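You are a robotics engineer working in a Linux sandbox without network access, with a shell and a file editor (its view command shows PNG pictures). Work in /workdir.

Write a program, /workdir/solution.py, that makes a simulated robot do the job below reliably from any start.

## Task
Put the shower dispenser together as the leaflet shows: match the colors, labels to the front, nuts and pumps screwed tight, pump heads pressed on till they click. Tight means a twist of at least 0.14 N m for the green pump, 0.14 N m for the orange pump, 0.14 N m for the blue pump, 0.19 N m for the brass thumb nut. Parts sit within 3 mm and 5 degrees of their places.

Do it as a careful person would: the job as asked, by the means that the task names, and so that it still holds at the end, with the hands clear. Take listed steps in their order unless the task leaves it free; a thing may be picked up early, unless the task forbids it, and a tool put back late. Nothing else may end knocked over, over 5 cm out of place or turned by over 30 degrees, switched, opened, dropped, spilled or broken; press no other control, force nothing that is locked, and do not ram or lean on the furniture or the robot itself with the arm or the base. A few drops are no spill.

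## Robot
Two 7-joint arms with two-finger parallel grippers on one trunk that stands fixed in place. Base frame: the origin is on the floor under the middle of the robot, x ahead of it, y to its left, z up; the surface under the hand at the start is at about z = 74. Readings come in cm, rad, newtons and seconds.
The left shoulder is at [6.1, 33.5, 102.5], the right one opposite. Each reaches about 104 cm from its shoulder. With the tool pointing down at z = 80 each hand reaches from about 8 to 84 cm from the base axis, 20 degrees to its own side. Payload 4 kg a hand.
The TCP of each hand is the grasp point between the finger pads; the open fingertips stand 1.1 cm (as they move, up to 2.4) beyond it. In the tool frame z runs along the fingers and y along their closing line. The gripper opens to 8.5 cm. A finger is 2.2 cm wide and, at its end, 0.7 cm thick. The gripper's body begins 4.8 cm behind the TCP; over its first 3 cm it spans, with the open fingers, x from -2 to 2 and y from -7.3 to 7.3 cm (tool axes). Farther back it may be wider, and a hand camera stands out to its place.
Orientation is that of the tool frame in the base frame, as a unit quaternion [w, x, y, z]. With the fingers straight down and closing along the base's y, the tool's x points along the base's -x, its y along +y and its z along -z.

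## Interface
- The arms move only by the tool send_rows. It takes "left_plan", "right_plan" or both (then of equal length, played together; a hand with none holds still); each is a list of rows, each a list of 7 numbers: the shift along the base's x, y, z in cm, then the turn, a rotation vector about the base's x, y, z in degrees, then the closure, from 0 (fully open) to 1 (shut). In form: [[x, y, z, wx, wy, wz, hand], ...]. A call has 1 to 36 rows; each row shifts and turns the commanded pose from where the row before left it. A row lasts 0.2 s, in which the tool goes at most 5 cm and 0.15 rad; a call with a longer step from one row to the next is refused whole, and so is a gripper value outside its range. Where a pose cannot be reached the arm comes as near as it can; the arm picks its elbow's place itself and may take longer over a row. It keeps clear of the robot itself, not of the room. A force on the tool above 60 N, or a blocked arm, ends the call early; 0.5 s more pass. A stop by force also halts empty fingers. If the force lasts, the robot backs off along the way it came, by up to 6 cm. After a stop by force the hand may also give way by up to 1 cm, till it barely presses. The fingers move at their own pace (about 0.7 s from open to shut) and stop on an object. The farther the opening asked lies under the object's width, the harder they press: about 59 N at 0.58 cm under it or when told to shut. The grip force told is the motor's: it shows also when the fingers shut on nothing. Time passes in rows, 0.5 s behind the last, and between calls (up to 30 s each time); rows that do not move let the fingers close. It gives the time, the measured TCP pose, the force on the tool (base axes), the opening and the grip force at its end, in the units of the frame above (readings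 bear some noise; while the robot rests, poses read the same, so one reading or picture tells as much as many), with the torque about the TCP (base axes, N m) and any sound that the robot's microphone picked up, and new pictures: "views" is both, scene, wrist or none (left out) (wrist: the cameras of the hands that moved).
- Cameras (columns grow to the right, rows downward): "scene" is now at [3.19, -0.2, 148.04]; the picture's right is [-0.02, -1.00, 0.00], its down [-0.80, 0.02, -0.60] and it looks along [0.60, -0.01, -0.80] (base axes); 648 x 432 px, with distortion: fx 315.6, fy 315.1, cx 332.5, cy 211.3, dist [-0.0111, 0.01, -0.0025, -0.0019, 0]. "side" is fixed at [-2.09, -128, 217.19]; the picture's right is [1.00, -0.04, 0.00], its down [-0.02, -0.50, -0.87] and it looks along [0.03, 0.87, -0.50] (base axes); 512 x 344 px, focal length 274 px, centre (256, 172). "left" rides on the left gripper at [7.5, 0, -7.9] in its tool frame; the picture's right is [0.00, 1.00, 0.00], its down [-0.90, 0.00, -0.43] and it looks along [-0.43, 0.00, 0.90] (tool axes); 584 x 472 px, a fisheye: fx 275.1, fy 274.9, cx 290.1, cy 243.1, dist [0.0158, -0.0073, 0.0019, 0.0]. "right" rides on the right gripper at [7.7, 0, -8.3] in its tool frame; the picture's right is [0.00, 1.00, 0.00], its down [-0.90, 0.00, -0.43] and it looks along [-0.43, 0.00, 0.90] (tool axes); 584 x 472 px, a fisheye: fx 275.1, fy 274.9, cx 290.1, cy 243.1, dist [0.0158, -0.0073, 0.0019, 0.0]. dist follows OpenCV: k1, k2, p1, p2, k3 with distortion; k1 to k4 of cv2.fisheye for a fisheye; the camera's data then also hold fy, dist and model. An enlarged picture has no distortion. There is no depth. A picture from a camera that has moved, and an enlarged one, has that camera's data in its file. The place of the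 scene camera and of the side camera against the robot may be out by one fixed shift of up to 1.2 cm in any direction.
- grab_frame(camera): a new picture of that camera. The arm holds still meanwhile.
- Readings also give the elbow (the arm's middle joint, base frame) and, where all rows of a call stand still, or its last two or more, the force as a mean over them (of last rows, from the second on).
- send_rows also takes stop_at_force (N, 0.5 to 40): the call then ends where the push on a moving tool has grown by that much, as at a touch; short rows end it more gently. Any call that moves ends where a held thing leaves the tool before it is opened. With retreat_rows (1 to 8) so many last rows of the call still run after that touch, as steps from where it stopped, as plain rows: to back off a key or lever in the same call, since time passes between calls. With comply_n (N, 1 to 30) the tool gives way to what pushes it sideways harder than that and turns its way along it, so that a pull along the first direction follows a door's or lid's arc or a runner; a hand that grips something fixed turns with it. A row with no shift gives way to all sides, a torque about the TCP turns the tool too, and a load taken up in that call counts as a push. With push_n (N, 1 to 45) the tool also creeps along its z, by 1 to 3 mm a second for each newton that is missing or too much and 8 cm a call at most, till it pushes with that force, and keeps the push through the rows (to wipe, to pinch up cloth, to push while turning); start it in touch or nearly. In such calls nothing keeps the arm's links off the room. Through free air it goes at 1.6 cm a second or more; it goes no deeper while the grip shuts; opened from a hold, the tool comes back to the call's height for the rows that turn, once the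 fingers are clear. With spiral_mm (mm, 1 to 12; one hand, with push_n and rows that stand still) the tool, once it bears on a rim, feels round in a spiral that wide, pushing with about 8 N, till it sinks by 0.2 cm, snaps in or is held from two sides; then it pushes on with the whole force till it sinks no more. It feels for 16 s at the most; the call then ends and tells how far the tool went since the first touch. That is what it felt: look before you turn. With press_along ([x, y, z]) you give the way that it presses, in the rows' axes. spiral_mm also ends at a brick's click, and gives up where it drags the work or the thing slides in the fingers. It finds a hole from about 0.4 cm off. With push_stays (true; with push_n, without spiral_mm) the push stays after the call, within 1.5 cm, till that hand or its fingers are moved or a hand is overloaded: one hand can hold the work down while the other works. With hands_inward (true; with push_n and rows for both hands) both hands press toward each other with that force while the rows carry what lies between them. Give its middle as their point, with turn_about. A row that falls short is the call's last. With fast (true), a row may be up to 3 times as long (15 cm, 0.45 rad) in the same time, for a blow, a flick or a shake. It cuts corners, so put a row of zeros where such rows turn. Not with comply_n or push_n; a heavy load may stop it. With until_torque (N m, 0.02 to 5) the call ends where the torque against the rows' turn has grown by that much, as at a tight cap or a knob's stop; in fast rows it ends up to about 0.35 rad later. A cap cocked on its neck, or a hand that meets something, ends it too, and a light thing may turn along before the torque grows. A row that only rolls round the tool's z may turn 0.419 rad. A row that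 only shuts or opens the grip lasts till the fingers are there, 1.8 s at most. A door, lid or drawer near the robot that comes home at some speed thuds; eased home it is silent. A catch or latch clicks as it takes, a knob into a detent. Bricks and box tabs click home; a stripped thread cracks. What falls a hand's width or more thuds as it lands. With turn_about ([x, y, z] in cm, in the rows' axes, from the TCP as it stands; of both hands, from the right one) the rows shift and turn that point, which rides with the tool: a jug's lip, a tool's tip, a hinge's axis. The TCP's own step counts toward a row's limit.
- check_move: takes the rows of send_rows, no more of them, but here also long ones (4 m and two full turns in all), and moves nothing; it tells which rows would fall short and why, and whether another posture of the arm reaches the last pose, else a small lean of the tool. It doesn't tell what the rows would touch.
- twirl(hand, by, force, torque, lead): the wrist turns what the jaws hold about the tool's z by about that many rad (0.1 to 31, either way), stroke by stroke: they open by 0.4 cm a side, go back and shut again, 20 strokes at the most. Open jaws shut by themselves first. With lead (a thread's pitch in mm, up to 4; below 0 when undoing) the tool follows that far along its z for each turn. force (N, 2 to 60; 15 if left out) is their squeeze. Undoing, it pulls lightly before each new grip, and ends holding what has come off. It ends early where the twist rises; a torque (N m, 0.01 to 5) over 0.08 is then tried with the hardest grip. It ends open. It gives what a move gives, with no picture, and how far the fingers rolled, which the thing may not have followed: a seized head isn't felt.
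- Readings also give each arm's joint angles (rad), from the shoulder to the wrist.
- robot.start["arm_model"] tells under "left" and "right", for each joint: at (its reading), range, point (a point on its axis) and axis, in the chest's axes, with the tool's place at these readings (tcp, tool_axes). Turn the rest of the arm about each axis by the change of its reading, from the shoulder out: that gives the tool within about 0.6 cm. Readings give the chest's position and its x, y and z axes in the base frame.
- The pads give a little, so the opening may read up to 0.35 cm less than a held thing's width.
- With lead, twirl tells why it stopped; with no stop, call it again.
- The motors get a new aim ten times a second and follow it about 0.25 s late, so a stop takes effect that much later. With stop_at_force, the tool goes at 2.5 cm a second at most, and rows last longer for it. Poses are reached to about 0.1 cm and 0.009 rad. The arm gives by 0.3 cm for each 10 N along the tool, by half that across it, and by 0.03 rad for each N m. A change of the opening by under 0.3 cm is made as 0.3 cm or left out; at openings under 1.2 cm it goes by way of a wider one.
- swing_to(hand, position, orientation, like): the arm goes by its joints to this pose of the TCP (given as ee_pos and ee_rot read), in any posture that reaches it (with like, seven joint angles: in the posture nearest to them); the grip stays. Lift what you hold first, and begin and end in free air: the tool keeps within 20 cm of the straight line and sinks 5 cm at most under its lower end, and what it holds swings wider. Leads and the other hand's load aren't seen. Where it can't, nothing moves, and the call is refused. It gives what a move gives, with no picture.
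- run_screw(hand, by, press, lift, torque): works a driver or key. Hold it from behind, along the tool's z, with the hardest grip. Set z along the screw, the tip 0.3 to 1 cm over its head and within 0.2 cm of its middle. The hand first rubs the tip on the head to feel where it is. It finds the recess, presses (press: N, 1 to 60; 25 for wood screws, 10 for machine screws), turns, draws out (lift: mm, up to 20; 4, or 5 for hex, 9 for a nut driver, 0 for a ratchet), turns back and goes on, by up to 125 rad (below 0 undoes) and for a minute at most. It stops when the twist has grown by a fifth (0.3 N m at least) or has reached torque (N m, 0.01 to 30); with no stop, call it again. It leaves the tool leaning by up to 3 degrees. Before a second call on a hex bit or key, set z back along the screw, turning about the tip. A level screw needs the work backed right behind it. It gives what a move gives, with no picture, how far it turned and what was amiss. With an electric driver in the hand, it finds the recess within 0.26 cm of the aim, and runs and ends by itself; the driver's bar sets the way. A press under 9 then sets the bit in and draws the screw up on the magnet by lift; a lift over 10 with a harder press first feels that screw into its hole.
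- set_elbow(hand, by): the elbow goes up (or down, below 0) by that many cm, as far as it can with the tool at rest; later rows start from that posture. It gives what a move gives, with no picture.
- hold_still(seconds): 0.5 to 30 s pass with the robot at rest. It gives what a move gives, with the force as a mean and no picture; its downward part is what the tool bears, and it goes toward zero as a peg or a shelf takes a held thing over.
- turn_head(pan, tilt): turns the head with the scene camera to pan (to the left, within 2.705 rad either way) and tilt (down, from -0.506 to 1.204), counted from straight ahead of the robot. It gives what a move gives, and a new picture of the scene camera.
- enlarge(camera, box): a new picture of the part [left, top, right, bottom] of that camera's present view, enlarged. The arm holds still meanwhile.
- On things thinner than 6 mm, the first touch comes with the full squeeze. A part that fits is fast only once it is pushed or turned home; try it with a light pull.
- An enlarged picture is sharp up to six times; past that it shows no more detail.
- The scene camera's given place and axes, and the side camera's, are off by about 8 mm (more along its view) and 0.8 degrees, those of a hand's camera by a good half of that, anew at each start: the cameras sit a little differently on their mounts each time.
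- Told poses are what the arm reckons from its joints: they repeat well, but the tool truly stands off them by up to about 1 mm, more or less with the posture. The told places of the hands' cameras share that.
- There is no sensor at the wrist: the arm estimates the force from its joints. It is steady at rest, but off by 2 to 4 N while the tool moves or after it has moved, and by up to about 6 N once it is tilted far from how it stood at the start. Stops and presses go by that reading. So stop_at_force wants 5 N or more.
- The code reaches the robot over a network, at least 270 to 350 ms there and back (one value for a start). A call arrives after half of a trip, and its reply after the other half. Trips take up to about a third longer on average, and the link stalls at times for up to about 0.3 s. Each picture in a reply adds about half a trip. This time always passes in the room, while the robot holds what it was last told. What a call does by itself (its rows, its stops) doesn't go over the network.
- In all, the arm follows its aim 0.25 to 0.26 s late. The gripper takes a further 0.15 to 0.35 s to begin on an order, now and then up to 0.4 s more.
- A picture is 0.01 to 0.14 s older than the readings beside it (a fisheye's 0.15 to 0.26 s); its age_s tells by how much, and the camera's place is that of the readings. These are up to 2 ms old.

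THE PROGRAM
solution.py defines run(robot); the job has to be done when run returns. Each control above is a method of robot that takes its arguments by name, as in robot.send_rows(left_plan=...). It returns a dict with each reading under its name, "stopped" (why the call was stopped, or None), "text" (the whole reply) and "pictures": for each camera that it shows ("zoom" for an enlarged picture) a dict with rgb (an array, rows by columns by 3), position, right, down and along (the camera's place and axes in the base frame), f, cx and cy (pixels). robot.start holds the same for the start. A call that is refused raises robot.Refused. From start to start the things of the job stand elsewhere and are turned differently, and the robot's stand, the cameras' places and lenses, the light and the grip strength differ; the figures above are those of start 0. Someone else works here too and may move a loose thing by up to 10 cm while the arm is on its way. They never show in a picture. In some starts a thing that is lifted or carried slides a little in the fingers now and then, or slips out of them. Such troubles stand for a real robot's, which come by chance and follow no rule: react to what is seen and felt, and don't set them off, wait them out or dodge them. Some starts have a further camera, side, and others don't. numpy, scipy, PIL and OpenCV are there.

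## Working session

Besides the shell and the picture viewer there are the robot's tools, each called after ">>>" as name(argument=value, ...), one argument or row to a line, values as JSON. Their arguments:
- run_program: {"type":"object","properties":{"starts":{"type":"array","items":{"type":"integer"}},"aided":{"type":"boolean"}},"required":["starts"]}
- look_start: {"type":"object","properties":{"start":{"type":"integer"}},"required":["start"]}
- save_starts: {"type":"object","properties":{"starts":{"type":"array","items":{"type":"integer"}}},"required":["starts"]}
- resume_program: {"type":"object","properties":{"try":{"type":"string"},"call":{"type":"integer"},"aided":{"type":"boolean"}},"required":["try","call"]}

Start 0 reads:
time: 0.0
left_ee_pos: [44.72, 10.69, 104.77]
left_ee_rot: [0.001, 0.001, 1.0, 0.0]
left_ft_force: [0.0, 0.0, 0.0]
left_torque: [0.0, 0.0, 0.0]
left_finger_gap: 8.51
left_grasp_force: 0.1
left_joint angles: [0.131, 0.398, -0.586, 1.426, 0.22, 1.384, 2.421]
left_elbow: [21.9, 31.61, 141.41]
right_ee_pos: [40.66, -21.44, 110.48]
right_ee_rot: [0.001, 0.0, 1.0, 0.0]
right_ft_force: [0.0, 0.0, 0.0]
right_torque: [0.0, 0.0, 0.0]
right_finger_gap: 8.51
right_grasp_force: 0.0
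right_joint angles: [-0.616, 0.346, -1.299, 1.511, 0.332, 1.536, 2.463]
right_elbow: [16.6, -41.7, 142.3]
chest position: [0.01, 0.02, 102.46]
chest axes: [[1.0, 0.0004, 0.0], [-0.0004, 1.0, 0.0], [0.0, 0.0, 1.0]]
head pan, tilt: [-0.023, 0.922]
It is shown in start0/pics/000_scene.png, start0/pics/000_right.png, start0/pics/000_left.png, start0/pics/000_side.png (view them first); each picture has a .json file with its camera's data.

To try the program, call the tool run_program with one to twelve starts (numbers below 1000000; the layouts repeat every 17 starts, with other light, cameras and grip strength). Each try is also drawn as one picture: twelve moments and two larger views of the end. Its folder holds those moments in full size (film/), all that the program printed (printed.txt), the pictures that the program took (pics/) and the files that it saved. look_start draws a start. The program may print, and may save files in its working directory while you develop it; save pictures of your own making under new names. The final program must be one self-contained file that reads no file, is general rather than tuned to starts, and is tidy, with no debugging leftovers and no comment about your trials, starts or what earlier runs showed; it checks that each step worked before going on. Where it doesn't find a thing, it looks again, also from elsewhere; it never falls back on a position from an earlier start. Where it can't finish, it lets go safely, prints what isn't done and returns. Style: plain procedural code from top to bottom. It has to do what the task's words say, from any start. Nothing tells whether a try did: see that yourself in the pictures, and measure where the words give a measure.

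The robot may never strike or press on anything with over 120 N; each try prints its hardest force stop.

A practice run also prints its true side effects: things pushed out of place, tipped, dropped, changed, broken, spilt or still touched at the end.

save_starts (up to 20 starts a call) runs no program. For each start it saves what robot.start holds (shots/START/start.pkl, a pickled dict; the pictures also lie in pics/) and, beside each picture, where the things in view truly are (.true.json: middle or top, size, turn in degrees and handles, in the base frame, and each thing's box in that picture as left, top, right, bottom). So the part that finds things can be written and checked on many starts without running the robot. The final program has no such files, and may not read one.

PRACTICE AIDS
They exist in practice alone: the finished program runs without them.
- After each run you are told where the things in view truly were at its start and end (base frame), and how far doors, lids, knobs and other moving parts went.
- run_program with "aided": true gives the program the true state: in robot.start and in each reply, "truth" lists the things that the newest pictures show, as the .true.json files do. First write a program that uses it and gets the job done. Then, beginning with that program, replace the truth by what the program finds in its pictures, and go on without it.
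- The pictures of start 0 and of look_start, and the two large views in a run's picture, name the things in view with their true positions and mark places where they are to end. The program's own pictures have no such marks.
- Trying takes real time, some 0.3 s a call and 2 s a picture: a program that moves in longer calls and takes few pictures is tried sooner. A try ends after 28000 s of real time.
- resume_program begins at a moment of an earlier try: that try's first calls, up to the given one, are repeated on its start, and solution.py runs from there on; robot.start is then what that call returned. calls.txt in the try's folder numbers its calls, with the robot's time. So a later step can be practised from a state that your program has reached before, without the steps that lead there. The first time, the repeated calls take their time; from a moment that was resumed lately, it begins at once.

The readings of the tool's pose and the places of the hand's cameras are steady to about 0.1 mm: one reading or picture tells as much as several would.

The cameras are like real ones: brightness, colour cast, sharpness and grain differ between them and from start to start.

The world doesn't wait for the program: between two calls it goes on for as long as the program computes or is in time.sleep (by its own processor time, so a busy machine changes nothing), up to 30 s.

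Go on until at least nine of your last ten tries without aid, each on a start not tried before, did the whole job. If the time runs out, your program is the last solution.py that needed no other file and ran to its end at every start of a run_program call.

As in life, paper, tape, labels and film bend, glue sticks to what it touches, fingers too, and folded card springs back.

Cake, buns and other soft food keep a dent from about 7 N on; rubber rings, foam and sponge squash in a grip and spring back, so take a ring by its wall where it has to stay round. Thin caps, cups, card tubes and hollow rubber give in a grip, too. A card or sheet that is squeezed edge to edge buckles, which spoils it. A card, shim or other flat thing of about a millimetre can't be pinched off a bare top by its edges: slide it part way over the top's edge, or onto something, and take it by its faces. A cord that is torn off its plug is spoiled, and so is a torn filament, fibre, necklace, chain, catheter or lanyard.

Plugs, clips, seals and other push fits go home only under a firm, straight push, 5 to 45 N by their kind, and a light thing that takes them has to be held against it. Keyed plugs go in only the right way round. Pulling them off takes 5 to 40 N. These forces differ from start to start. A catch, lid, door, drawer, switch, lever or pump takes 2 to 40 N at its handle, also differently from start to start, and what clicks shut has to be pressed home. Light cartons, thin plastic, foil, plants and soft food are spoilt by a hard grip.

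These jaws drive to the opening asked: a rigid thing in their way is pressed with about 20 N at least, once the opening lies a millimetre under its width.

```bash
cd /workdir; ls -laR . | head -50; for f in start0/pics/*.json; do echo $f; cat $f; echo; done; nproc; free -g; python3 -V
```

```text
.:
total 16
drwxr-xr-x  4 agent agent 4096 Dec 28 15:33 .
drwxr-xr-x 22 root  root  4096 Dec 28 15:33 ..
drwxr-xr-x  2 agent agent 4096 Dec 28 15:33 pics
drwxr-xr-x  3 agent agent 4096 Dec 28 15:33 start0

./pics:
total 8
drwxr-xr-x 2 agent agent 4096 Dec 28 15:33 .
drwxr-xr-x 4 agent agent 4096 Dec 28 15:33 ..

./start0:
total 12
drwxr-xr-x 3 agent agent 4096 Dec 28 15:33 .
drwxr-xr-x 4 agent agent 4096 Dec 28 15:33 ..
drwxr-xr-x 2 agent agent 4096 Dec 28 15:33 pics

./start0/pics:
total 1304
drwxr-xr-x 2 agent agent   4096 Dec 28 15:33 .
drwxr-xr-x 3 agent agent   4096 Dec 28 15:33 ..
-rw-r--r-- 1 agent agent    266 Jan  1  1970 000_left.json
-rw-r--r-- 1 agent agent 335797 Jan  1  1970 000_left.png
-rw-r--r-- 1 agent agent    265 Jan  1  1970 000_right.json
-rw-r--r-- 1 agent agent 376731 Jan  1  1970 000_right.png
-rw-r--r-- 1 agent agent    273 Jan  1  1970 000_scene.json
-rw-r--r-- 1 agent agent 374137 Jan  1  1970 000_scene.png
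-rw-r--r-- 1 agent agent    197 Jan  1  1970 000_side.json
-rw-r--r-- 1 agent agent 217338 Jan  1  1970 000_side.png
start0/pics/000_left.json
{"position": [37.28, 10.65, 112.7], "right": [0.0013, 1.0, 0.0001], "down": [0.9025, -0.0012, 0.4308], "along": [0.4308, -0.0005, -0.9025], "f": 275.1, "cx": 290.1, "cy": 243.1, "fy": 274.9, "dist": [0.0158, -0.0073, 0.0019, 0.0], "model": "fisheye", "age_s": 0.228}
start0/pics/000_right.json
{"position": [32.98, -21.34, 118.76], "right": [-0.0005, 1.0, 0.0005], "down": [0.9024, 0.0004, 0.431], "along": [0.431, 0.0006, -0.9024], "f": 275.1, "cx": 290.1, "cy": 243.1, "fy": 274.9, "dist": [0.0158, -0.0073, 0.0019, 0.0], "model": "fisheye", "age_s": 0.181}
start0/pics/000_scene.json
{"position": [3.19, -0.2, 148.04], "right": [-0.0228, -0.9997, 0.0], "down": [-0.7964, 0.0182, -0.6045], "along": [0.6043, -0.0138, -0.7966], "f": 315.6, "cx": 332.5, "cy": 211.3, "fy": 315.1, "dist": [-0.0111, 0.01, -0.0025, -0.0019, 0], "model": "radial", "age_s": 0.016}
start0/pics/000_side.json
{"position": [-2.09, -128.0, 217.19], "right": [0.9993, -0.0382, 0.0], "down": [-0.0189, -0.4953, -0.8685], "along": [0.0332, 0.8679, -0.4957], "f": 273.5, "cx": 256.0, "cy": 172.0, "age_s": 0.045}
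2
               total        used        free      shared  buff/cache   available
Mem:               3           0           3           0           0           3
Swap:              0           0           0
Python 3.13.15
```

View /workdir/start0/pics/000_scene.png

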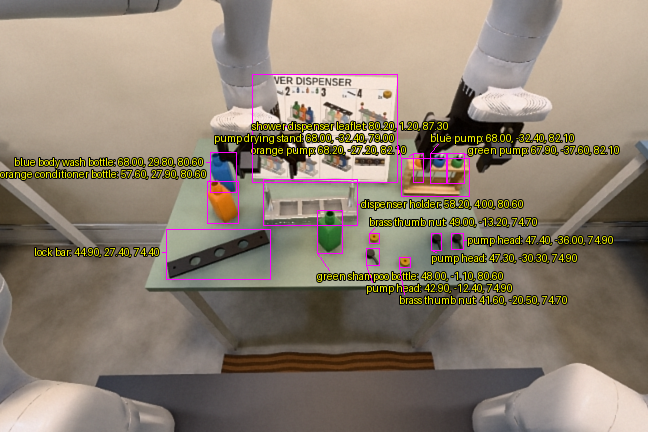

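View /workdir/start0/pics/000_right.png

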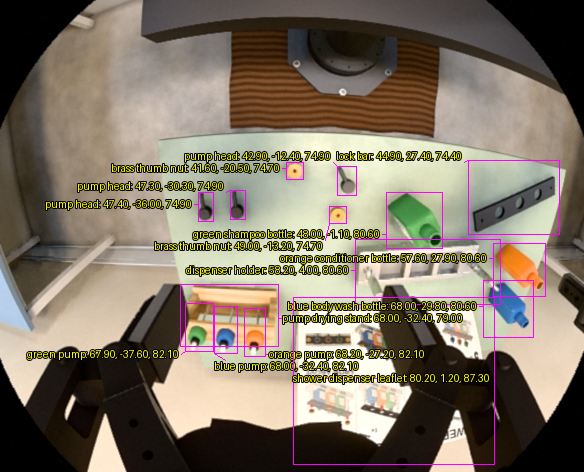

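View /workdir/start0/pics/000_left.png

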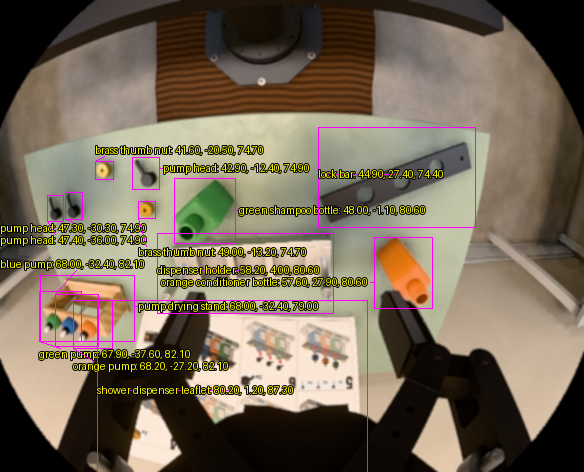

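View /workdir/start0/pics/000_side.png

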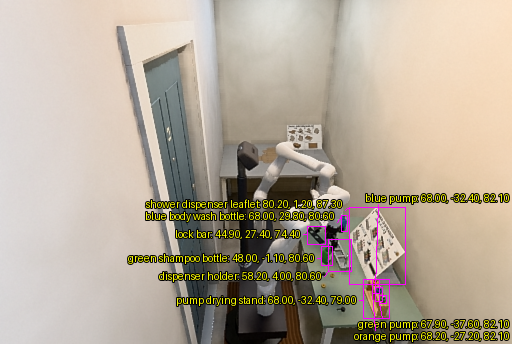

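>>> save_starts(
  starts=[0,1,2,3,4,5,6,7,8,9,10,11,12,13,14,15,16],
)

```text
shots/0: start.pkl, pics/000_scene.true.json, pics/000_right.true.json, pics/000_left.true.json, pics/000_side.true.json
shots/1: start.pkl, pics/000_scene.true.json, pics/000_right.true.json, pics/000_left.true.json, pics/000_side.true.json
shots/2: start.pkl, pics/000_scene.true.json, pics/000_right.true.json, pics/000_left.true.json, pics/000_side.true.json
shots/3: start.pkl, pics/000_scene.true.json, pics/000_right.true.json, pics/000_left.true.json, pics/000_side.true.json
shots/4: start.pkl, pics/000_scene.true.json, pics/000_right.true.json, pics/000_left.true.json, pics/000_side.true.json
shots/5: start.pkl, pics/000_scene.true.json, pics/000_right.true.json, pics/000_left.true.json, pics/000_side.true.json
shots/6: start.pkl, pics/000_scene.true.json, pics/000_right.true.json, pics/000_left.true.json, pics/000_side.true.json
shots/7: start.pkl, pics/000_scene.true.json, pics/000_right.true.json, pics/000_left.true.json, pics/000_side.true.json
shots/8: start.pkl, pics/000_scene.true.json, pics/000_right.true.json, pics/000_left.true.json, pics/000_side.true.json
shots/9: start.pkl, pics/000_scene.true.json, pics/000_right.true.json, pics/000_left.true.json, pics/000_side.true.json
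shots/10: start.pkl, pics/000_scene.true.json, pics/000_right.true.json, pics/000_left.true.json, pics/000_side.true.json
shots/11: start.pkl, pics/000_scene.true.json, pics/000_right.true.json, pics/000_left.true.json, pics/000_side.true.json
shots/12: start.pkl, pics/000_scene.true.json, pics/000_right.true.json, pics/000_left.true.json, pics/000_side.true.json
shots/13: start.pkl, pics/000_scene.true.json, pics/000_right.true.json, pics/000_left.true.json, pics/000_side.true.json
shots/14: start.pkl, pics/000_scene.true.json, pics/000_right.true.json, pics/000_left.true.json, pics/000_side.true.json
shots/15: start.pkl, pics/000_scene.true.json, pics/000_right.true.json, pics/000_left.true.json, pics/000_side.true.json
shots/16: start.pkl, pics/000_scene.true.json, pics/000_right.true.json, pics/000_left.true.json, pics/000_side.true.json
```

```bash
cd /workdir; ls shots shots/0 shots/0/pics; cat shots/0/pics/*scene.true.json; python3 -c "
import pickle
d=pickle.load(open('shots/0/start.pkl','rb'))
for k,v in d.items():
    if k!='pictures': print(k, v)
print({k:{a:(b if a!='rgb' else b.shape) for a,b in v.items()} for k,v in d['pictures'].items()})
"; pip list 2>/dev/null
```

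```text
shots:
0
1
10
11
12
13
14
15
16
2
3
4
5
6
7
8
9

shots/0:
pics
start.pkl

shots/0/pics:
000_left.json
000_left.png
000_left.true.json
000_right.json
000_right.png
000_right.true.json
000_scene.json
000_scene.png
000_scene.true.json
000_side.json
000_side.png
000_side.true.json
{"time_s": 0.0, "things": [{"name": "dispenser holder", "centre": [58.2, 4.0, 80.6], "size": [25.6, 7.2, 13.2], "yaw": 93.0, "tilt": 0, "foot_top_z": [74.0, 87.2], "box": [263, 179, 357, 225]}, {"name": "green shampoo bottle", "centre": [48.0, -1.1, 80.6], "size": [4.8, 4.8, 13.2], "yaw": 38.0, "tilt": 0, "foot_top_z": [74.0, 87.2], "box": [317, 210, 342, 253]}, {"name": "orange conditioner bottle", "centre": [57.6, 27.9, 80.6], "size": [4.8, 4.8, 13.2], "yaw": 136.0, "tilt": 0, "foot_top_z": [74.0, 87.2], "box": [207, 181, 238, 223]}, {"name": "blue body wash bottle", "centre": [68.0, 29.8, 80.6], "size": [4.8, 4.8, 13.2], "yaw": 103.0, "tilt": 0, "foot_top_z": [74.0, 87.2], "box": [210, 152, 236, 192]}, {"name": "lock bar", "centre": [44.9, 27.4, 74.4], "size": [25.6, 4.4, 0.9], "yaw": 113.0, "tilt": 0, "foot_top_z": [74.0, 74.9], "box": [166, 229, 270, 279]}, {"name": "green pump", "centre": [67.9, -37.6, 82.1], "size": [3.2, 3.2, 11.9], "yaw": -92.0, "tilt": 0, "foot_top_z": [76.2, 88.1], "box": [447, 153, 464, 183]}, {"name": "pump head", "centre": [42.9, -12.4, 74.9], "size": [2.4, 5.0, 1.8], "yaw": -62.0, "tilt": 0, "foot_top_z": [74.0, 75.8], "box": [366, 248, 379, 265]}, {"name": "orange pump", "centre": [68.2, -27.2, 82.1], "size": [3.2, 3.2, 11.9], "yaw": -92.0, "tilt": 0, "foot_top_z": [76.2, 88.1], "box": [413, 153, 423, 182]}, {"name": "pump head", "centre": [47.3, -30.3, 74.9], "size": [2.4, 5.0, 1.8], "yaw": -86.0, "tilt": 0, "foot_top_z": [74.0, 75.8], "box": [431, 233, 441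, 250]}, {"name": "blue pump", "centre": [68.0, -32.4, 82.1], "size": [3.2, 3.2, 11.9], "yaw": -92.0, "tilt": 0, "foot_top_z": [76.2, 88.1], "box": [430, 153, 446, 183]}, {"name": "pump head", "centre": [47.4, -36.0, 74.9], "size": [2.4, 5.0, 1.8], "yaw": -86.0, "tilt": 0, "foot_top_z": [74.0, 75.8], "box": [451, 233, 463, 249]}, {"name": "brass thumb nut", "centre": [49.0, -13.2, 74.7], "size": [2.6, 2.5, 1.5], "yaw": -20.0, "tilt": 0, "foot_top_z": [74.0, 75.5], "box": [369, 233, 379, 243]}, {"name": "brass thumb nut", "centre": [41.6, -20.5, 74.7], "size": [2.6, 2.5, 1.5], "yaw": -107.0, "tilt": 0, "foot_top_z": [74.0, 75.5], "box": [399, 257, 410, 267]}, {"name": "shower dispenser leaflet", "centre": [80.2, 1.2, 87.3], "size": [42.0, 19.3, 26.5], "yaw": -92.0, "tilt": 0, "foot_top_z": [74.0, 100.5], "box": [252, 74, 397, 182]}, {"name": "pump drying stand", "centre": [68.0, -32.4, 79.0], "size": [17.0, 7.0, 10.0], "yaw": -92.0, "tilt": 0, "foot_top_z": [74.0, 84.0], "box": [401, 158, 469, 196]}]}stopped None
text time: 0.0
left_ee_pos: [44.72, 10.69, 104.77]
left_ee_rot: [0.001, 0.001, 1.0, 0.0]
left_ft_force: [0.0, 0.0, 0.0]
left_torque: [0.0, 0.0, 0.0]
left_finger_gap: 8.51
left_grasp_force: 0.1
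left_joint angles: [0.131, 0.398, -0.586, 1.426, 0.22, 1.384, 2.421]
left_elbow: [21.9, 31.61, 141.41]
right_ee_pos: [40.66, -21.44, 110.48]
right_ee_rot: [0.001, 0.0, 1.0, 0.0]
right_ft_force: [0.0, 0.0, 0.0]
right_torque: [0.0, 0.0, 0.0]
right_finger_gap: 8.51
right_grasp_force: 0.0
right_joint angles: [-0.616, 0.346, -1.299, 1.511, 0.332, 1.536, 2.463]
right_elbow: [16.6, -41.7, 142.3]
chest position: [0.01, 0.02, 102.46]
chest axes: [[1.0, 0.0004, 0.0], [-0.0004, 1.0, 0.0], [0.0, 0.0, 1.0]]
head pan, tilt: [-0.023, 0.922]
time 0.0
left_ee_pos [44.72, 10.69, 104.77]
left_ee_rot [0.001, 0.001, 1.0, 0.0]
left_ft_force [0.0, 0.0, 0.0]
left_torque [0.0, 0.0, 0.0]
left_finger_gap 8.51
left_grasp_force 0.1
left_joint angles [0.131, 0.398, -0.586, 1.426, 0.22, 1.384, 2.421]
left_elbow [21.9, 31.61, 141.41]
right_ee_pos [40.66, -21.44, 110.48]
right_ee_rot [0.001, 0.0, 1.0, 0.0]
right_ft_force [0.0, 0.0, 0.0]
right_torque [0.0, 0.0, 0.0]
right_finger_gap 8.51
right_grasp_force 0.0
right_joint angles [-0.616, 0.346, -1.299, 1.511, 0.332, 1.536, 2.463]
right_elbow [16.6, -41.7, 142.3]
chest position [0.01, 0.02, 102.46]
chest axes [[1.0, 0.0004, 0.0], [-0.0004, 1.0, 0.0], [0.0, 0.0, 1.0]]
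head pan, tilt [-0.023, 0.922]
arm_model {'left': {'at': [0.13055, 0.39741, -0.58608, 1.42541, 0.22044, 1.3837, 2.42164], 'range': [[-3.05433, 3.05433], [-2.19911, 2.19911], [-3.05433, 3.05433], [0.03491, 2.53073], [-3.05433, 3.05433], [-2.04204, 2.04204], [-3.05433, 3.05433]], 'point': [[6.0, 33.0, -12.84], [6.07, 33.53, 0.0], [14.23, 33.1, 19.4], [21.91, 31.56, 38.93], [36.9, 17.55, 35.2], [44.7, 10.67, 33.24], [44.71, 10.66, 16.49]], 'axis': [[0.0, 0.0, -1.0], [0.1302, 0.9915, 0.0], [0.3838, -0.0504, 0.9221], [0.6141, 0.7596, -0.2141], [0.7379, -0.6489, -0.1855], [0.6604, 0.7509, 0.0007], [0.0009, 0.0002, -1.0]], 'slides': [False, False, False, False, False, False, False], 'tcp': [44.72, 10.66, 2.29], 'tool_axes': [[-1.0, 0.0014, -0.0009], [0.0014, 1.0, 0.0002], [0.0009, 0.0002, -1.0]]}, 'right': {'at': [-0.61575, 0.34488, -1.2987, 1.51076, 0.33249, 1.53572, 2.46336], 'range': [[-3.05433, 3.05433], [-2.19911, 2.19911], [-3.05433, 3.05433], [0.03491, 2.53073], [-3.05433, 3.05433], [-2.04204, 2.04204], [-3.05433, 3.05433]], 'point': [[6.0, -33.0, -12.84], [5.69, -33.44, 0.0], [11.13, -38.07, 19.8], [16.56, -41.7, 39.81], [32.4, -28.15, 39.3], [40.63, -21.49, 38.94], [40.64, -21.47, 22.19]], 'axis': [[0.0, 0.0, 1.0], [0.5775, 0.8164, 0.0], [-0.276, 0.1953, -0.9411], [-0.5848, 0.7429, 0.3257], [-0.7779, -0.6274, 0.0343], [-0.6278, 0.7784, -0.0005], [-0.001, -0.0002, 1.0]], 'slides': [False, False, False, False, False, False, False], 'tcp': [40.65, -21.47, 7.99], 'tool_axes': [[-1.0, -0.0004, -0.001], [-0.0004, 1.0, 0.0002], [0.001, 0.0002, -1.0]]}}
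{'scene': {'position': array([  3.19,  -0.2 , 148.04]), 'right': array([-0.0228, -0.9997,  0.    ]), 'down': array([-0.7964,  0.0182, -0.6045]), 'along': array([ 0.6043, -0.0138, -0.7966]), 'f': 315.6, 'cx': 332.5, 'cy': 211.3, 'fy': 315.1, 'dist': array([-0.0111,  0.01  , -0.0025, -0.0019,  0.    ]), 'model': 'radial', 'age_s': 0.016, 'rgb': (432, 648, 3)}, 'right': {'position': array([ 32.98, -21.34, 118.76]), 'right': array([-5.e-04,  1.e+00,  5.e-04]), 'down': array([9.024e-01, 4.000e-04, 4.310e-01]), 'along': array([ 4.310e-01,  6.000e-04, -9.024e-01]), 'f': 275.1, 'cx': 290.1, 'cy': 243.1, 'fy': 274.9, 'dist': array([ 0.0158, -0.0073,  0.0019,  0.    ]), 'model': 'fisheye', 'age_s': 0.181, 'rgb': (472, 584, 3)}, 'left': {'position': array([ 37.28,  10.65, 112.7 ]), 'right': array([1.3e-03, 1.0e+00, 1.0e-04]), 'down': array([ 0.9025, -0.0012,  0.4308]), 'along': array([ 4.308e-01, -5.000e-04, -9.025e-01]), 'f': 275.1, 'cx': 290.1, 'cy': 243.1, 'fy': 274.9, 'dist': array([ 0.0158, -0.0073,  0.0019,  0.    ]), 'model': 'fisheye', 'age_s': 0.228, 'rgb': (472, 584, 3)}, 'side': {'position': array([  -2.09, -128.  ,  217.19]), 'right': array([ 0.9993, -0.0382,  0.    ]), 'down': array([-0.0189, -0.4953, -0.8685]), 'along': array([ 0.0332,  0.8679, -0.4957]), 'f': 273.5, 'cx': 256.0, 'cy': 172.0, 'age_s': 0.045, 'rgb': (344, 512, 3)}}
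```

```bash
cd /workdir; python3 -c "
import numpy, scipy, cv2, PIL
print(numpy.__version__, scipy.__version__, cv2.__version__, PIL.__version__)
"; python3 -c "import matplotlib" ; python3 -c "import torch"; python3 -c "import sklearn"; which gcc cc g++
python3 - <<'E'
import cv2, numpy as np
for part,rng in enumerate([range(0,6),range(6,12),range(12,17)]):
    ims=[cv2.imread(f'shots/{i}/pics/000_scene.png') for i in rng]
    while len(ims)<6: ims.append(np.zeros_like(ims[0]))
    cv2.imwrite(f'pics/m{part}.png',np.vstack([np.hstack(ims[:2]),np.hstack(ims[2:4]),np.hstack(ims[4:6])]))
E
```

```text
2.3.5 1.16.1 4.12.0 12.3.0Traceback (most recent call last):
  File "<string>", line 1, in <module>
    import matplotlib
ModuleNotFoundError: No module named 'matplotlib'
Traceback (most recent call last):
  File "<string>", line 1, in <module>
    import torch
ModuleNotFoundError: No module named 'torch'
Traceback (most recent call last):
  File "<string>", line 1, in <module>
    import sklearn
ModuleNotFoundError: No module named 'sklearn'
which: no gcc in (/usr/local/sbin:/usr/local/bin:/usr/sbin:/usr/bin:/sbin:/bin)
which: no cc in (/usr/local/sbin:/usr/local/bin:/usr/sbin:/usr/bin:/sbin:/bin)
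which: no g++ in (/usr/local/sbin:/usr/local/bin:/usr/sbin:/usr/bin:/sbin:/bin)
```

View /workdir/pics/m0.png

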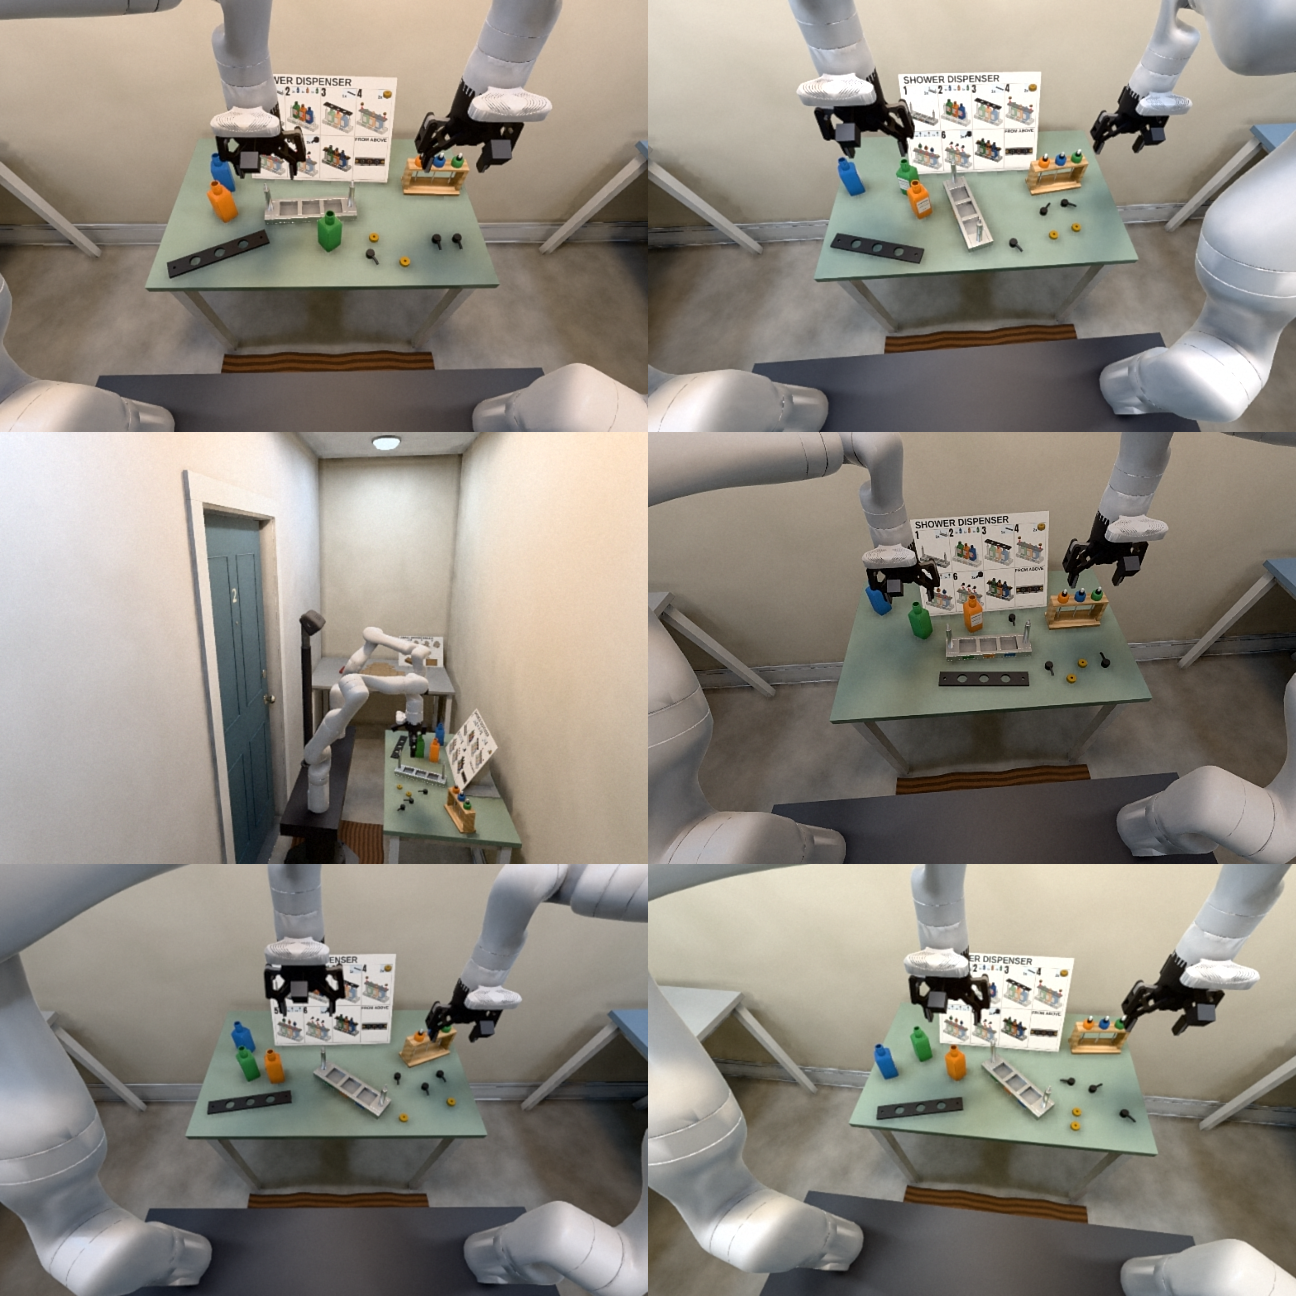

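View /workdir/pics/m1.png

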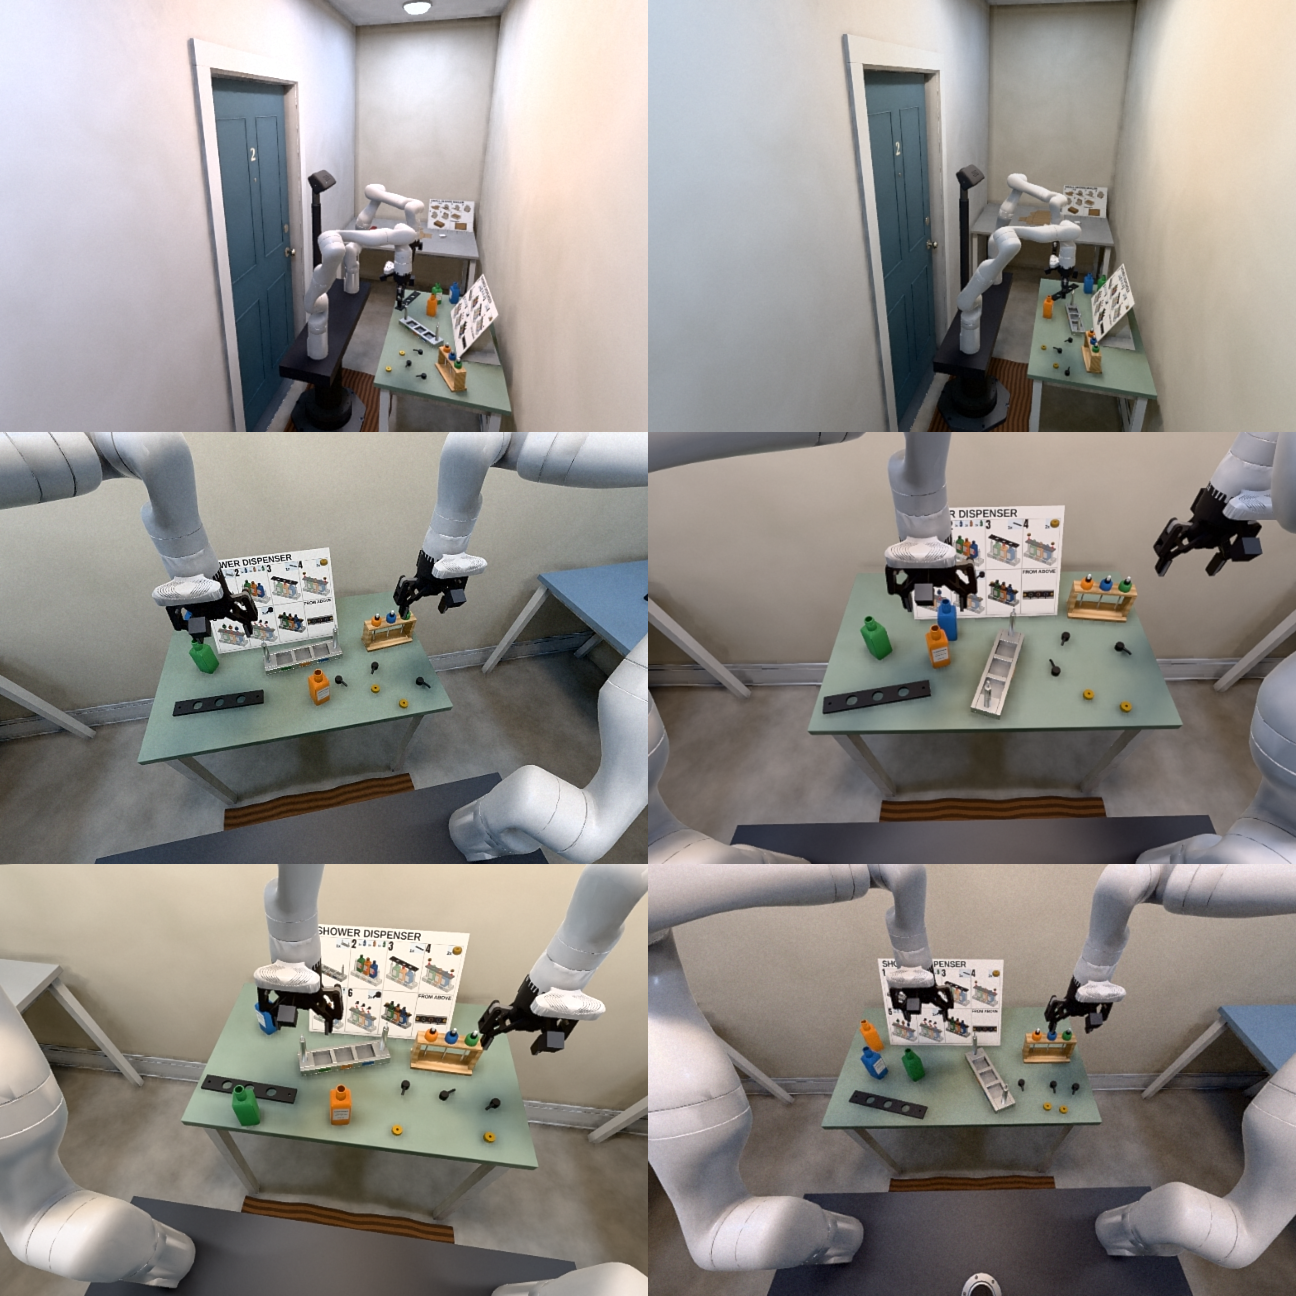

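View /workdir/pics/m2.png

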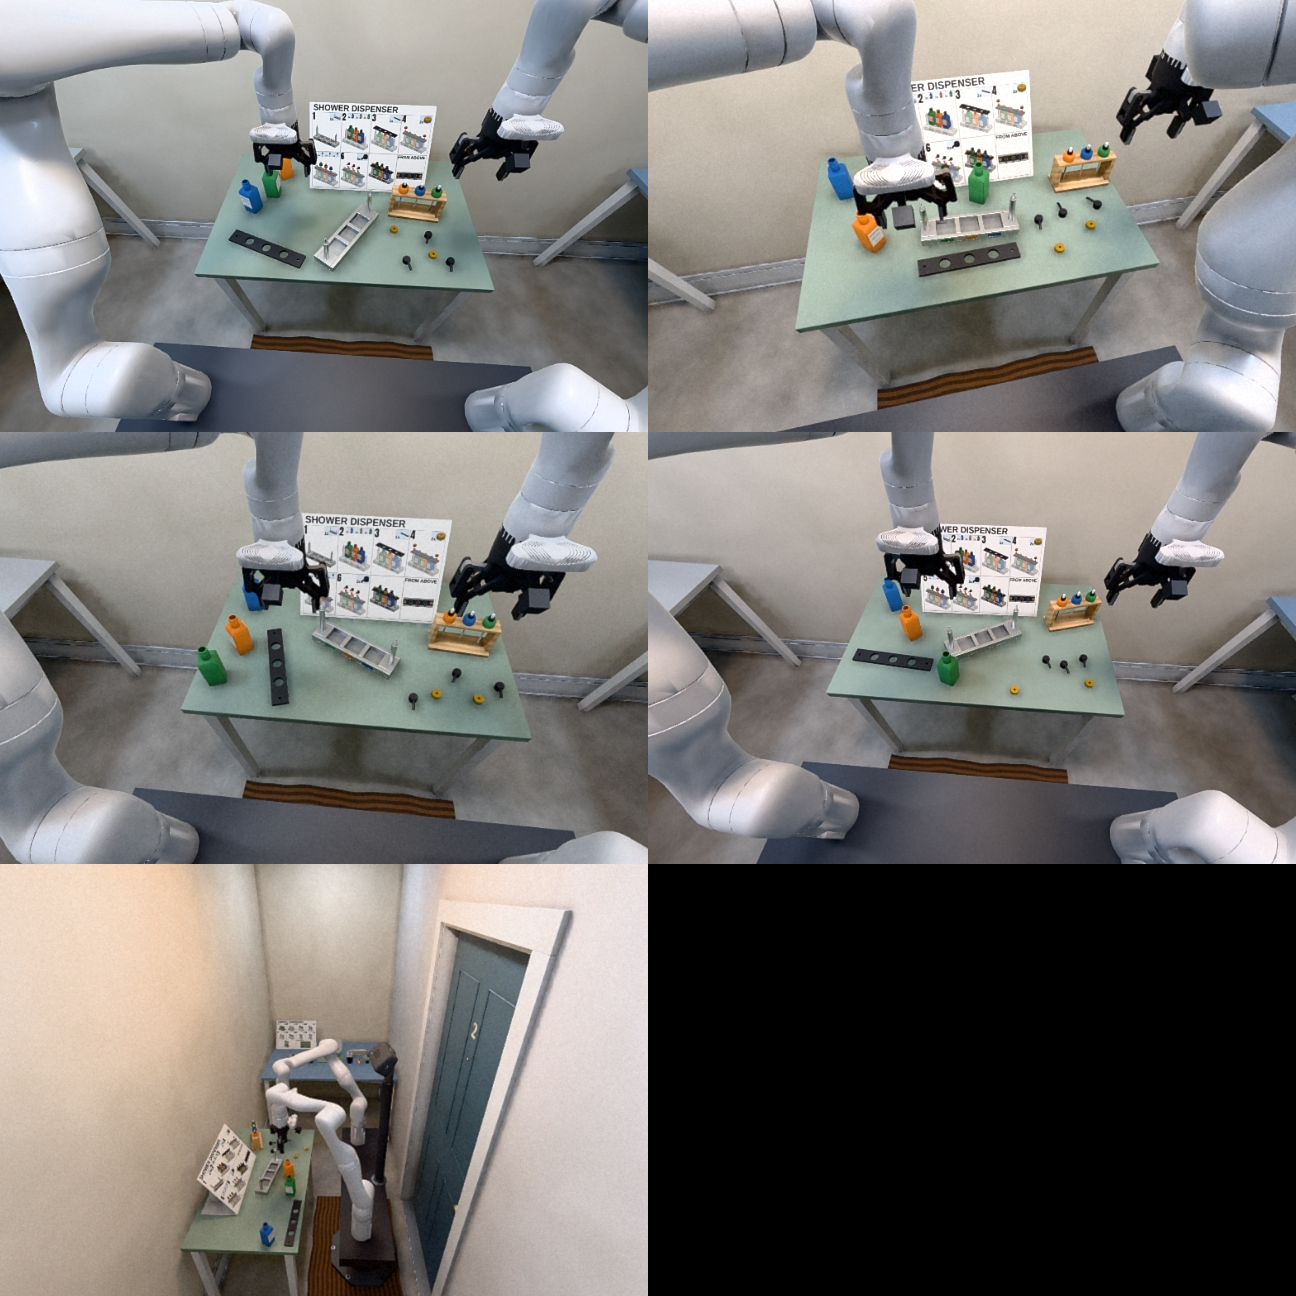

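```bash
cd /workdir; python3 - <<'E'
import pickle, json, numpy as np
for i in range(17):
    d=pickle.load(open(f'shots/{i}/start.pkl','rb'))
    print('==',i, d['left_ee_pos'], d['right_ee_pos'], d.get('head pan, tilt'), d['chest position'])
    for k,v in d['pictures'].items():
        print('   ',k, v['position'], np.round(v['along'],2), v['f'], v['rgb'].shape, v.get('model'))
E
```

```text
== 0 [44.72, 10.69, 104.77] [40.66, -21.44, 110.48] [-0.023, 0.922] [0.01, 0.02, 102.46]
    scene [  3.19  -0.2  148.04] [ 0.6  -0.01 -0.8 ] 315.6 (432, 648, 3) radial
    right [ 32.98 -21.34 118.76] [ 0.43  0.   -0.9 ] 275.1 (472, 584, 3) fisheye
    left [ 37.28  10.65 112.7 ] [ 0.43 -0.   -0.9 ] 275.1 (472, 584, 3) fisheye
    side [  -2.09 -128.    217.19] [ 0.03  0.87 -0.5 ] 273.5 (344, 512, 3) None
== 1 [43.77, 14.07, 109.73] [50.91, -36.6, 101.5] [-0.061, 0.963] [0.01, -0.0, 102.47]
    scene [  2.85  -0.51 147.67] [ 0.57 -0.03 -0.82] 288.6 (432, 648, 3) radial
    right [ 43.34 -36.54 109.75] [ 0.43  0.   -0.9 ] 275.1 (472, 584, 3) fisheye
    left [ 36.15  14.01 118.05] [ 0.43  0.   -0.9 ] 275.1 (472, 584, 3) fisheye
    side [  -0.41 -128.13  226.04] [-0.01  0.83 -0.56] 306.8 (344, 512, 3) None
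== 2 [51.97, 15.92, 103.48] [46.81, -27.66, 103.51] None [0.01, 0.01, 102.47]
    scene [  33.26 -175.83  192.77] [-0.14  0.95 -0.27] 376.0 (432, 648, 3) radial
    right [ 39.02 -27.58 111.8 ] [ 0.43  0.   -0.9 ] 275.1 (472, 584, 3) fisheye
    left [ 44.37  15.94 111.84] [ 0.43  0.   -0.9 ] 275.1 (472, 584, 3) fisheye
    side [ -5.19 141.66 178.39] [ 0.18 -0.94 -0.28] 274.0 (344, 512, 3) None
== 3 [52.64, 13.5, 100.64] [47.7, -26.1, 106.95] [-0.075, 0.908] [-0.0, -0.01, 102.5]
    scene [  3.27  -0.66 148.16] [ 0.61 -0.05 -0.79] 291.8 (432, 648, 3) radial
    right [ 40.1  -26.14 115.21] [ 0.43 -0.   -0.9 ] 275.1 (472, 584, 3) fisheye
    left [ 44.9   13.43 108.95] [ 0.43 -0.   -0.9 ] 275.1 (472, 584, 3) fisheye
    side [  30.96 -132.17  222.53] [-0.24  0.8  -0.54] 264.6 (344, 512, 3) None
== 4 [45.64, 6.18, 111.62] [47.28, -26.81, 102.21] [0.003, 0.935] [0.01, -0.0, 102.48]
    scene [3.0900e+00 4.0000e-02 1.4791e+02] [ 0.59  0.   -0.8 ] 271.1 (432, 648, 3) radial
    right [ 39.67 -26.97 110.47] [ 0.43  0.   -0.9 ] 275.1 (472, 584, 3) fisheye
    left [ 37.87   6.1  119.95] [ 0.43  0.   -0.9 ] 275.1 (472, 584, 3) fisheye
    side [  59.25 -138.78  166.33] [-0.38  0.91 -0.18] 213.7 (344, 512, 3) None
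== 5 [44.67, 11.01, 109.73] [46.51, -28.18, 109.09] [0.103, 0.941] [0.01, 0.01, 102.48]
    scene [  2.99   0.89 147.86] [ 0.59  0.06 -0.81] 273.9 (432, 648, 3) radial
    right [ 38.73 -28.25 117.33] [ 0.43  0.   -0.9 ] 275.1 (472, 584, 3) fisheye
    left [ 36.91  11.05 118.06] [ 0.43  0.   -0.9 ] 275.1 (472, 584, 3) fisheye
    side [  75.7  -169.78  184.13] [-0.39  0.89 -0.25] 292.1 (344, 512, 3) None
== 6 [44.75, 10.47, 108.51] [44.18, -31.59, 108.97] None [0.01, -0.0, 102.48]
    scene [  57.02 -171.03  191.  ] [-0.29  0.91 -0.28] 356.7 (432, 648, 3) radial
    right [ 36.56 -31.5  117.28] [ 0.43 -0.   -0.9 ] 275.1 (472, 584, 3) fisheye
    left [ 37.11  10.42 116.86] [ 0.43 -0.   -0.9 ] 275.1 (472, 584, 3) fisheye
    side [ -11.37 -175.63  191.11] [ 0.16  0.96 -0.24] 303.8 (344, 512, 3) None
== 7 [42.94, 16.35, 106.62] [48.72, -24.07, 107.22] None [0.0, -0.02, 102.48]
    scene [  41.95 -174.64  199.61] [-0.21  0.92 -0.33] 365.6 (432, 648, 3) radial
    right [ 41.05 -24.01 115.5 ] [ 0.43  0.   -0.9 ] 275.1 (472, 584, 3) fisheye
    left [ 35.32  16.33 114.95] [ 0.43  0.   -0.9 ] 275.1 (472, 584, 3) fisheye
    side [ -18.61 -139.33  189.31] [ 0.21  0.95 -0.24] 229.4 (344, 512, 3) None
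== 8 [44.15, 12.76, 107.48] [45.36, -29.96, 105.69] [-0.18, 0.848] [0.01, 0.01, 102.47]
    scene [  3.56  -1.67 148.7 ] [ 0.65 -0.12 -0.75] 271.4 (432, 648, 3) radial
    right [ 37.57 -29.99 114.03] [ 0.43  0.   -0.9 ] 275.1 (472, 584, 3) fisheye
    left [ 36.47  12.81 115.79] [ 0.43 -0.   -0.9 ] 275.1 (472, 584, 3) fisheye
    side [ 51.18 143.15 171.1 ] [-0.09 -0.96 -0.26] 271.5 (344, 512, 3) None
== 9 [45.46, 6.87, 104.83] [49.82, -37.98, 108.78] [-0.009, 0.92] [0.01, 0.0, 102.47]
    scene [ 3.2000e+00 -8.0000e-02  1.4805e+02] [ 0.61 -0.01 -0.8 ] 333.2 (432, 648, 3) radial
    right [ 42.24 -37.97 117.07] [ 0.43 -0.   -0.9 ] 275.1 (472, 584, 3) fisheye
    left [ 37.79   6.82 113.16] [ 0.43 -0.   -0.9 ] 275.1 (472, 584, 3) fisheye
    side [  52.92 -176.77  196.85] [-0.26  0.91 -0.31] 294.3 (344, 512, 3) None
== 10 [44.41, 11.96, 103.76] [46.98, -27.28, 101.44] [0.126, 0.939] [-0.0, -0.0, 102.48]
    scene [  2.99   1.1  147.88] [ 0.59  0.07 -0.81] 321.8 (432, 648, 3) radial
    right [ 39.43 -27.27 109.71] [ 0.43 -0.   -0.9 ] 275.1 (472, 584, 3) fisheye
    left [ 36.71  11.87 112.07] [ 0.43 -0.   -0.9 ] 275.1 (472, 584, 3) fisheye
    side [ 14.66 179.57 172.57] [ 0.06 -0.97 -0.22] 332.8 (344, 512, 3) None
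== 11 [52.71, 13.22, 102.43] [49.03, -23.46, 101.54] [-0.012, 0.958] [-0.0, -0.01, 102.47]
    scene [ 2.9100e+00 -1.0000e-01  1.4771e+02] [ 0.57 -0.01 -0.82] 251.2 (432, 648, 3) radial
    right [ 41.45 -23.43 109.82] [ 0.43  0.   -0.9 ] 275.1 (472, 584, 3) fisheye
    left [ 45.05  13.13 110.74] [ 0.43 -0.   -0.9 ] 275.1 (472, 584, 3) fisheye
    side [  52.44 -114.73  221.31] [-0.4   0.73 -0.56] 243.0 (344, 512, 3) None
== 12 [52.34, 14.66, 101.09] [46.38, -28.35, 108.03] [0.063, 0.892] [0.02, 0.02, 102.49]
    scene [  3.39   0.57 148.31] [ 0.63  0.04 -0.78] 270.3 (432, 648, 3) radial
    right [ 38.69 -28.26 116.35] [ 0.43 -0.   -0.9 ] 275.1 (472, 584, 3) fisheye
    left [ 44.55  14.67 109.33] [ 0.43  0.   -0.9 ] 275.1 (472, 584, 3) fisheye
    side [  79.97 -128.98  192.75] [-0.49  0.8  -0.34] 239.9 (344, 512, 3) None
== 13 [37.48, 3.15, 104.61] [44.38, -40.55, 109.27] [-0.194, 0.892] [-0.0, -0.0, 102.46]
    scene [  3.24  -1.74 148.29] [ 0.62 -0.12 -0.78] 333.4 (432, 648, 3) radial
    right [ 36.69 -40.44 117.57] [ 0.43 -0.   -0.9 ] 275.1 (472, 584, 3) fisheye
    left [ 29.84   3.16 112.94] [ 0.43 -0.   -0.9 ] 275.1 (472, 584, 3) fisheye
    side [  72.7  -122.36  225.47] [-0.48  0.65 -0.59] 239.5 (344, 512, 3) None
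== 14 [44.07, 13.17, 106.1] [41.01, -20.81, 110.58] [0.08, 0.897] [0.01, -0.01, 102.48]
    scene [  3.34   0.72 148.24] [ 0.62  0.05 -0.78] 315.0 (432, 648, 3) radial
    right [ 33.32 -20.75 118.81] [ 0.43  0.   -0.9 ] 275.1 (472, 584, 3) fisheye
    left [ 36.38  13.08 114.44] [ 0.43 -0.   -0.9 ] 275.1 (472, 584, 3) fisheye
    side [  57.48 -112.8   233.24] [-0.4   0.66 -0.63] 261.7 (344, 512, 3) None
== 15 [43.79, 14.13, 109.05] [46.24, -28.58, 107.77] [0.077, 0.922] [0.02, 0.0, 102.48]
    scene [  3.17   0.68 148.03] [ 0.6   0.05 -0.8 ] 269.7 (432, 648, 3) radial
    right [ 38.66 -28.52 116.05] [ 0.43 -0.   -0.9 ] 275.1 (472, 584, 3) fisheye
    left [ 36.14  14.02 117.4 ] [ 0.43  0.   -0.9 ] 275.1 (472, 584, 3) fisheye
    side [  75.21 -127.7   174.33] [-0.47  0.85 -0.25] 220.5 (344, 512, 3) None
== 16 [44.7, 10.85, 109.51] [49.7, -21.96, 103.68] None [-0.01, -0.0, 102.5]
    scene [ 14.09 127.94 218.9 ] [ 0.03 -0.86 -0.5 ] 315.7 (432, 648, 3) radial
    right [ 42.15 -21.95 111.97] [ 0.43  0.   -0.9 ] 275.1 (472, 584, 3) fisheye
    left [ 37.03  10.77 117.84] [ 0.43  0.   -0.9 ] 275.1 (472, 584, 3) fisheye
    side [  -2.53 -147.2   166.99] [ 0.14  0.99 -0.07] 218.7 (344, 512, 3) None
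```

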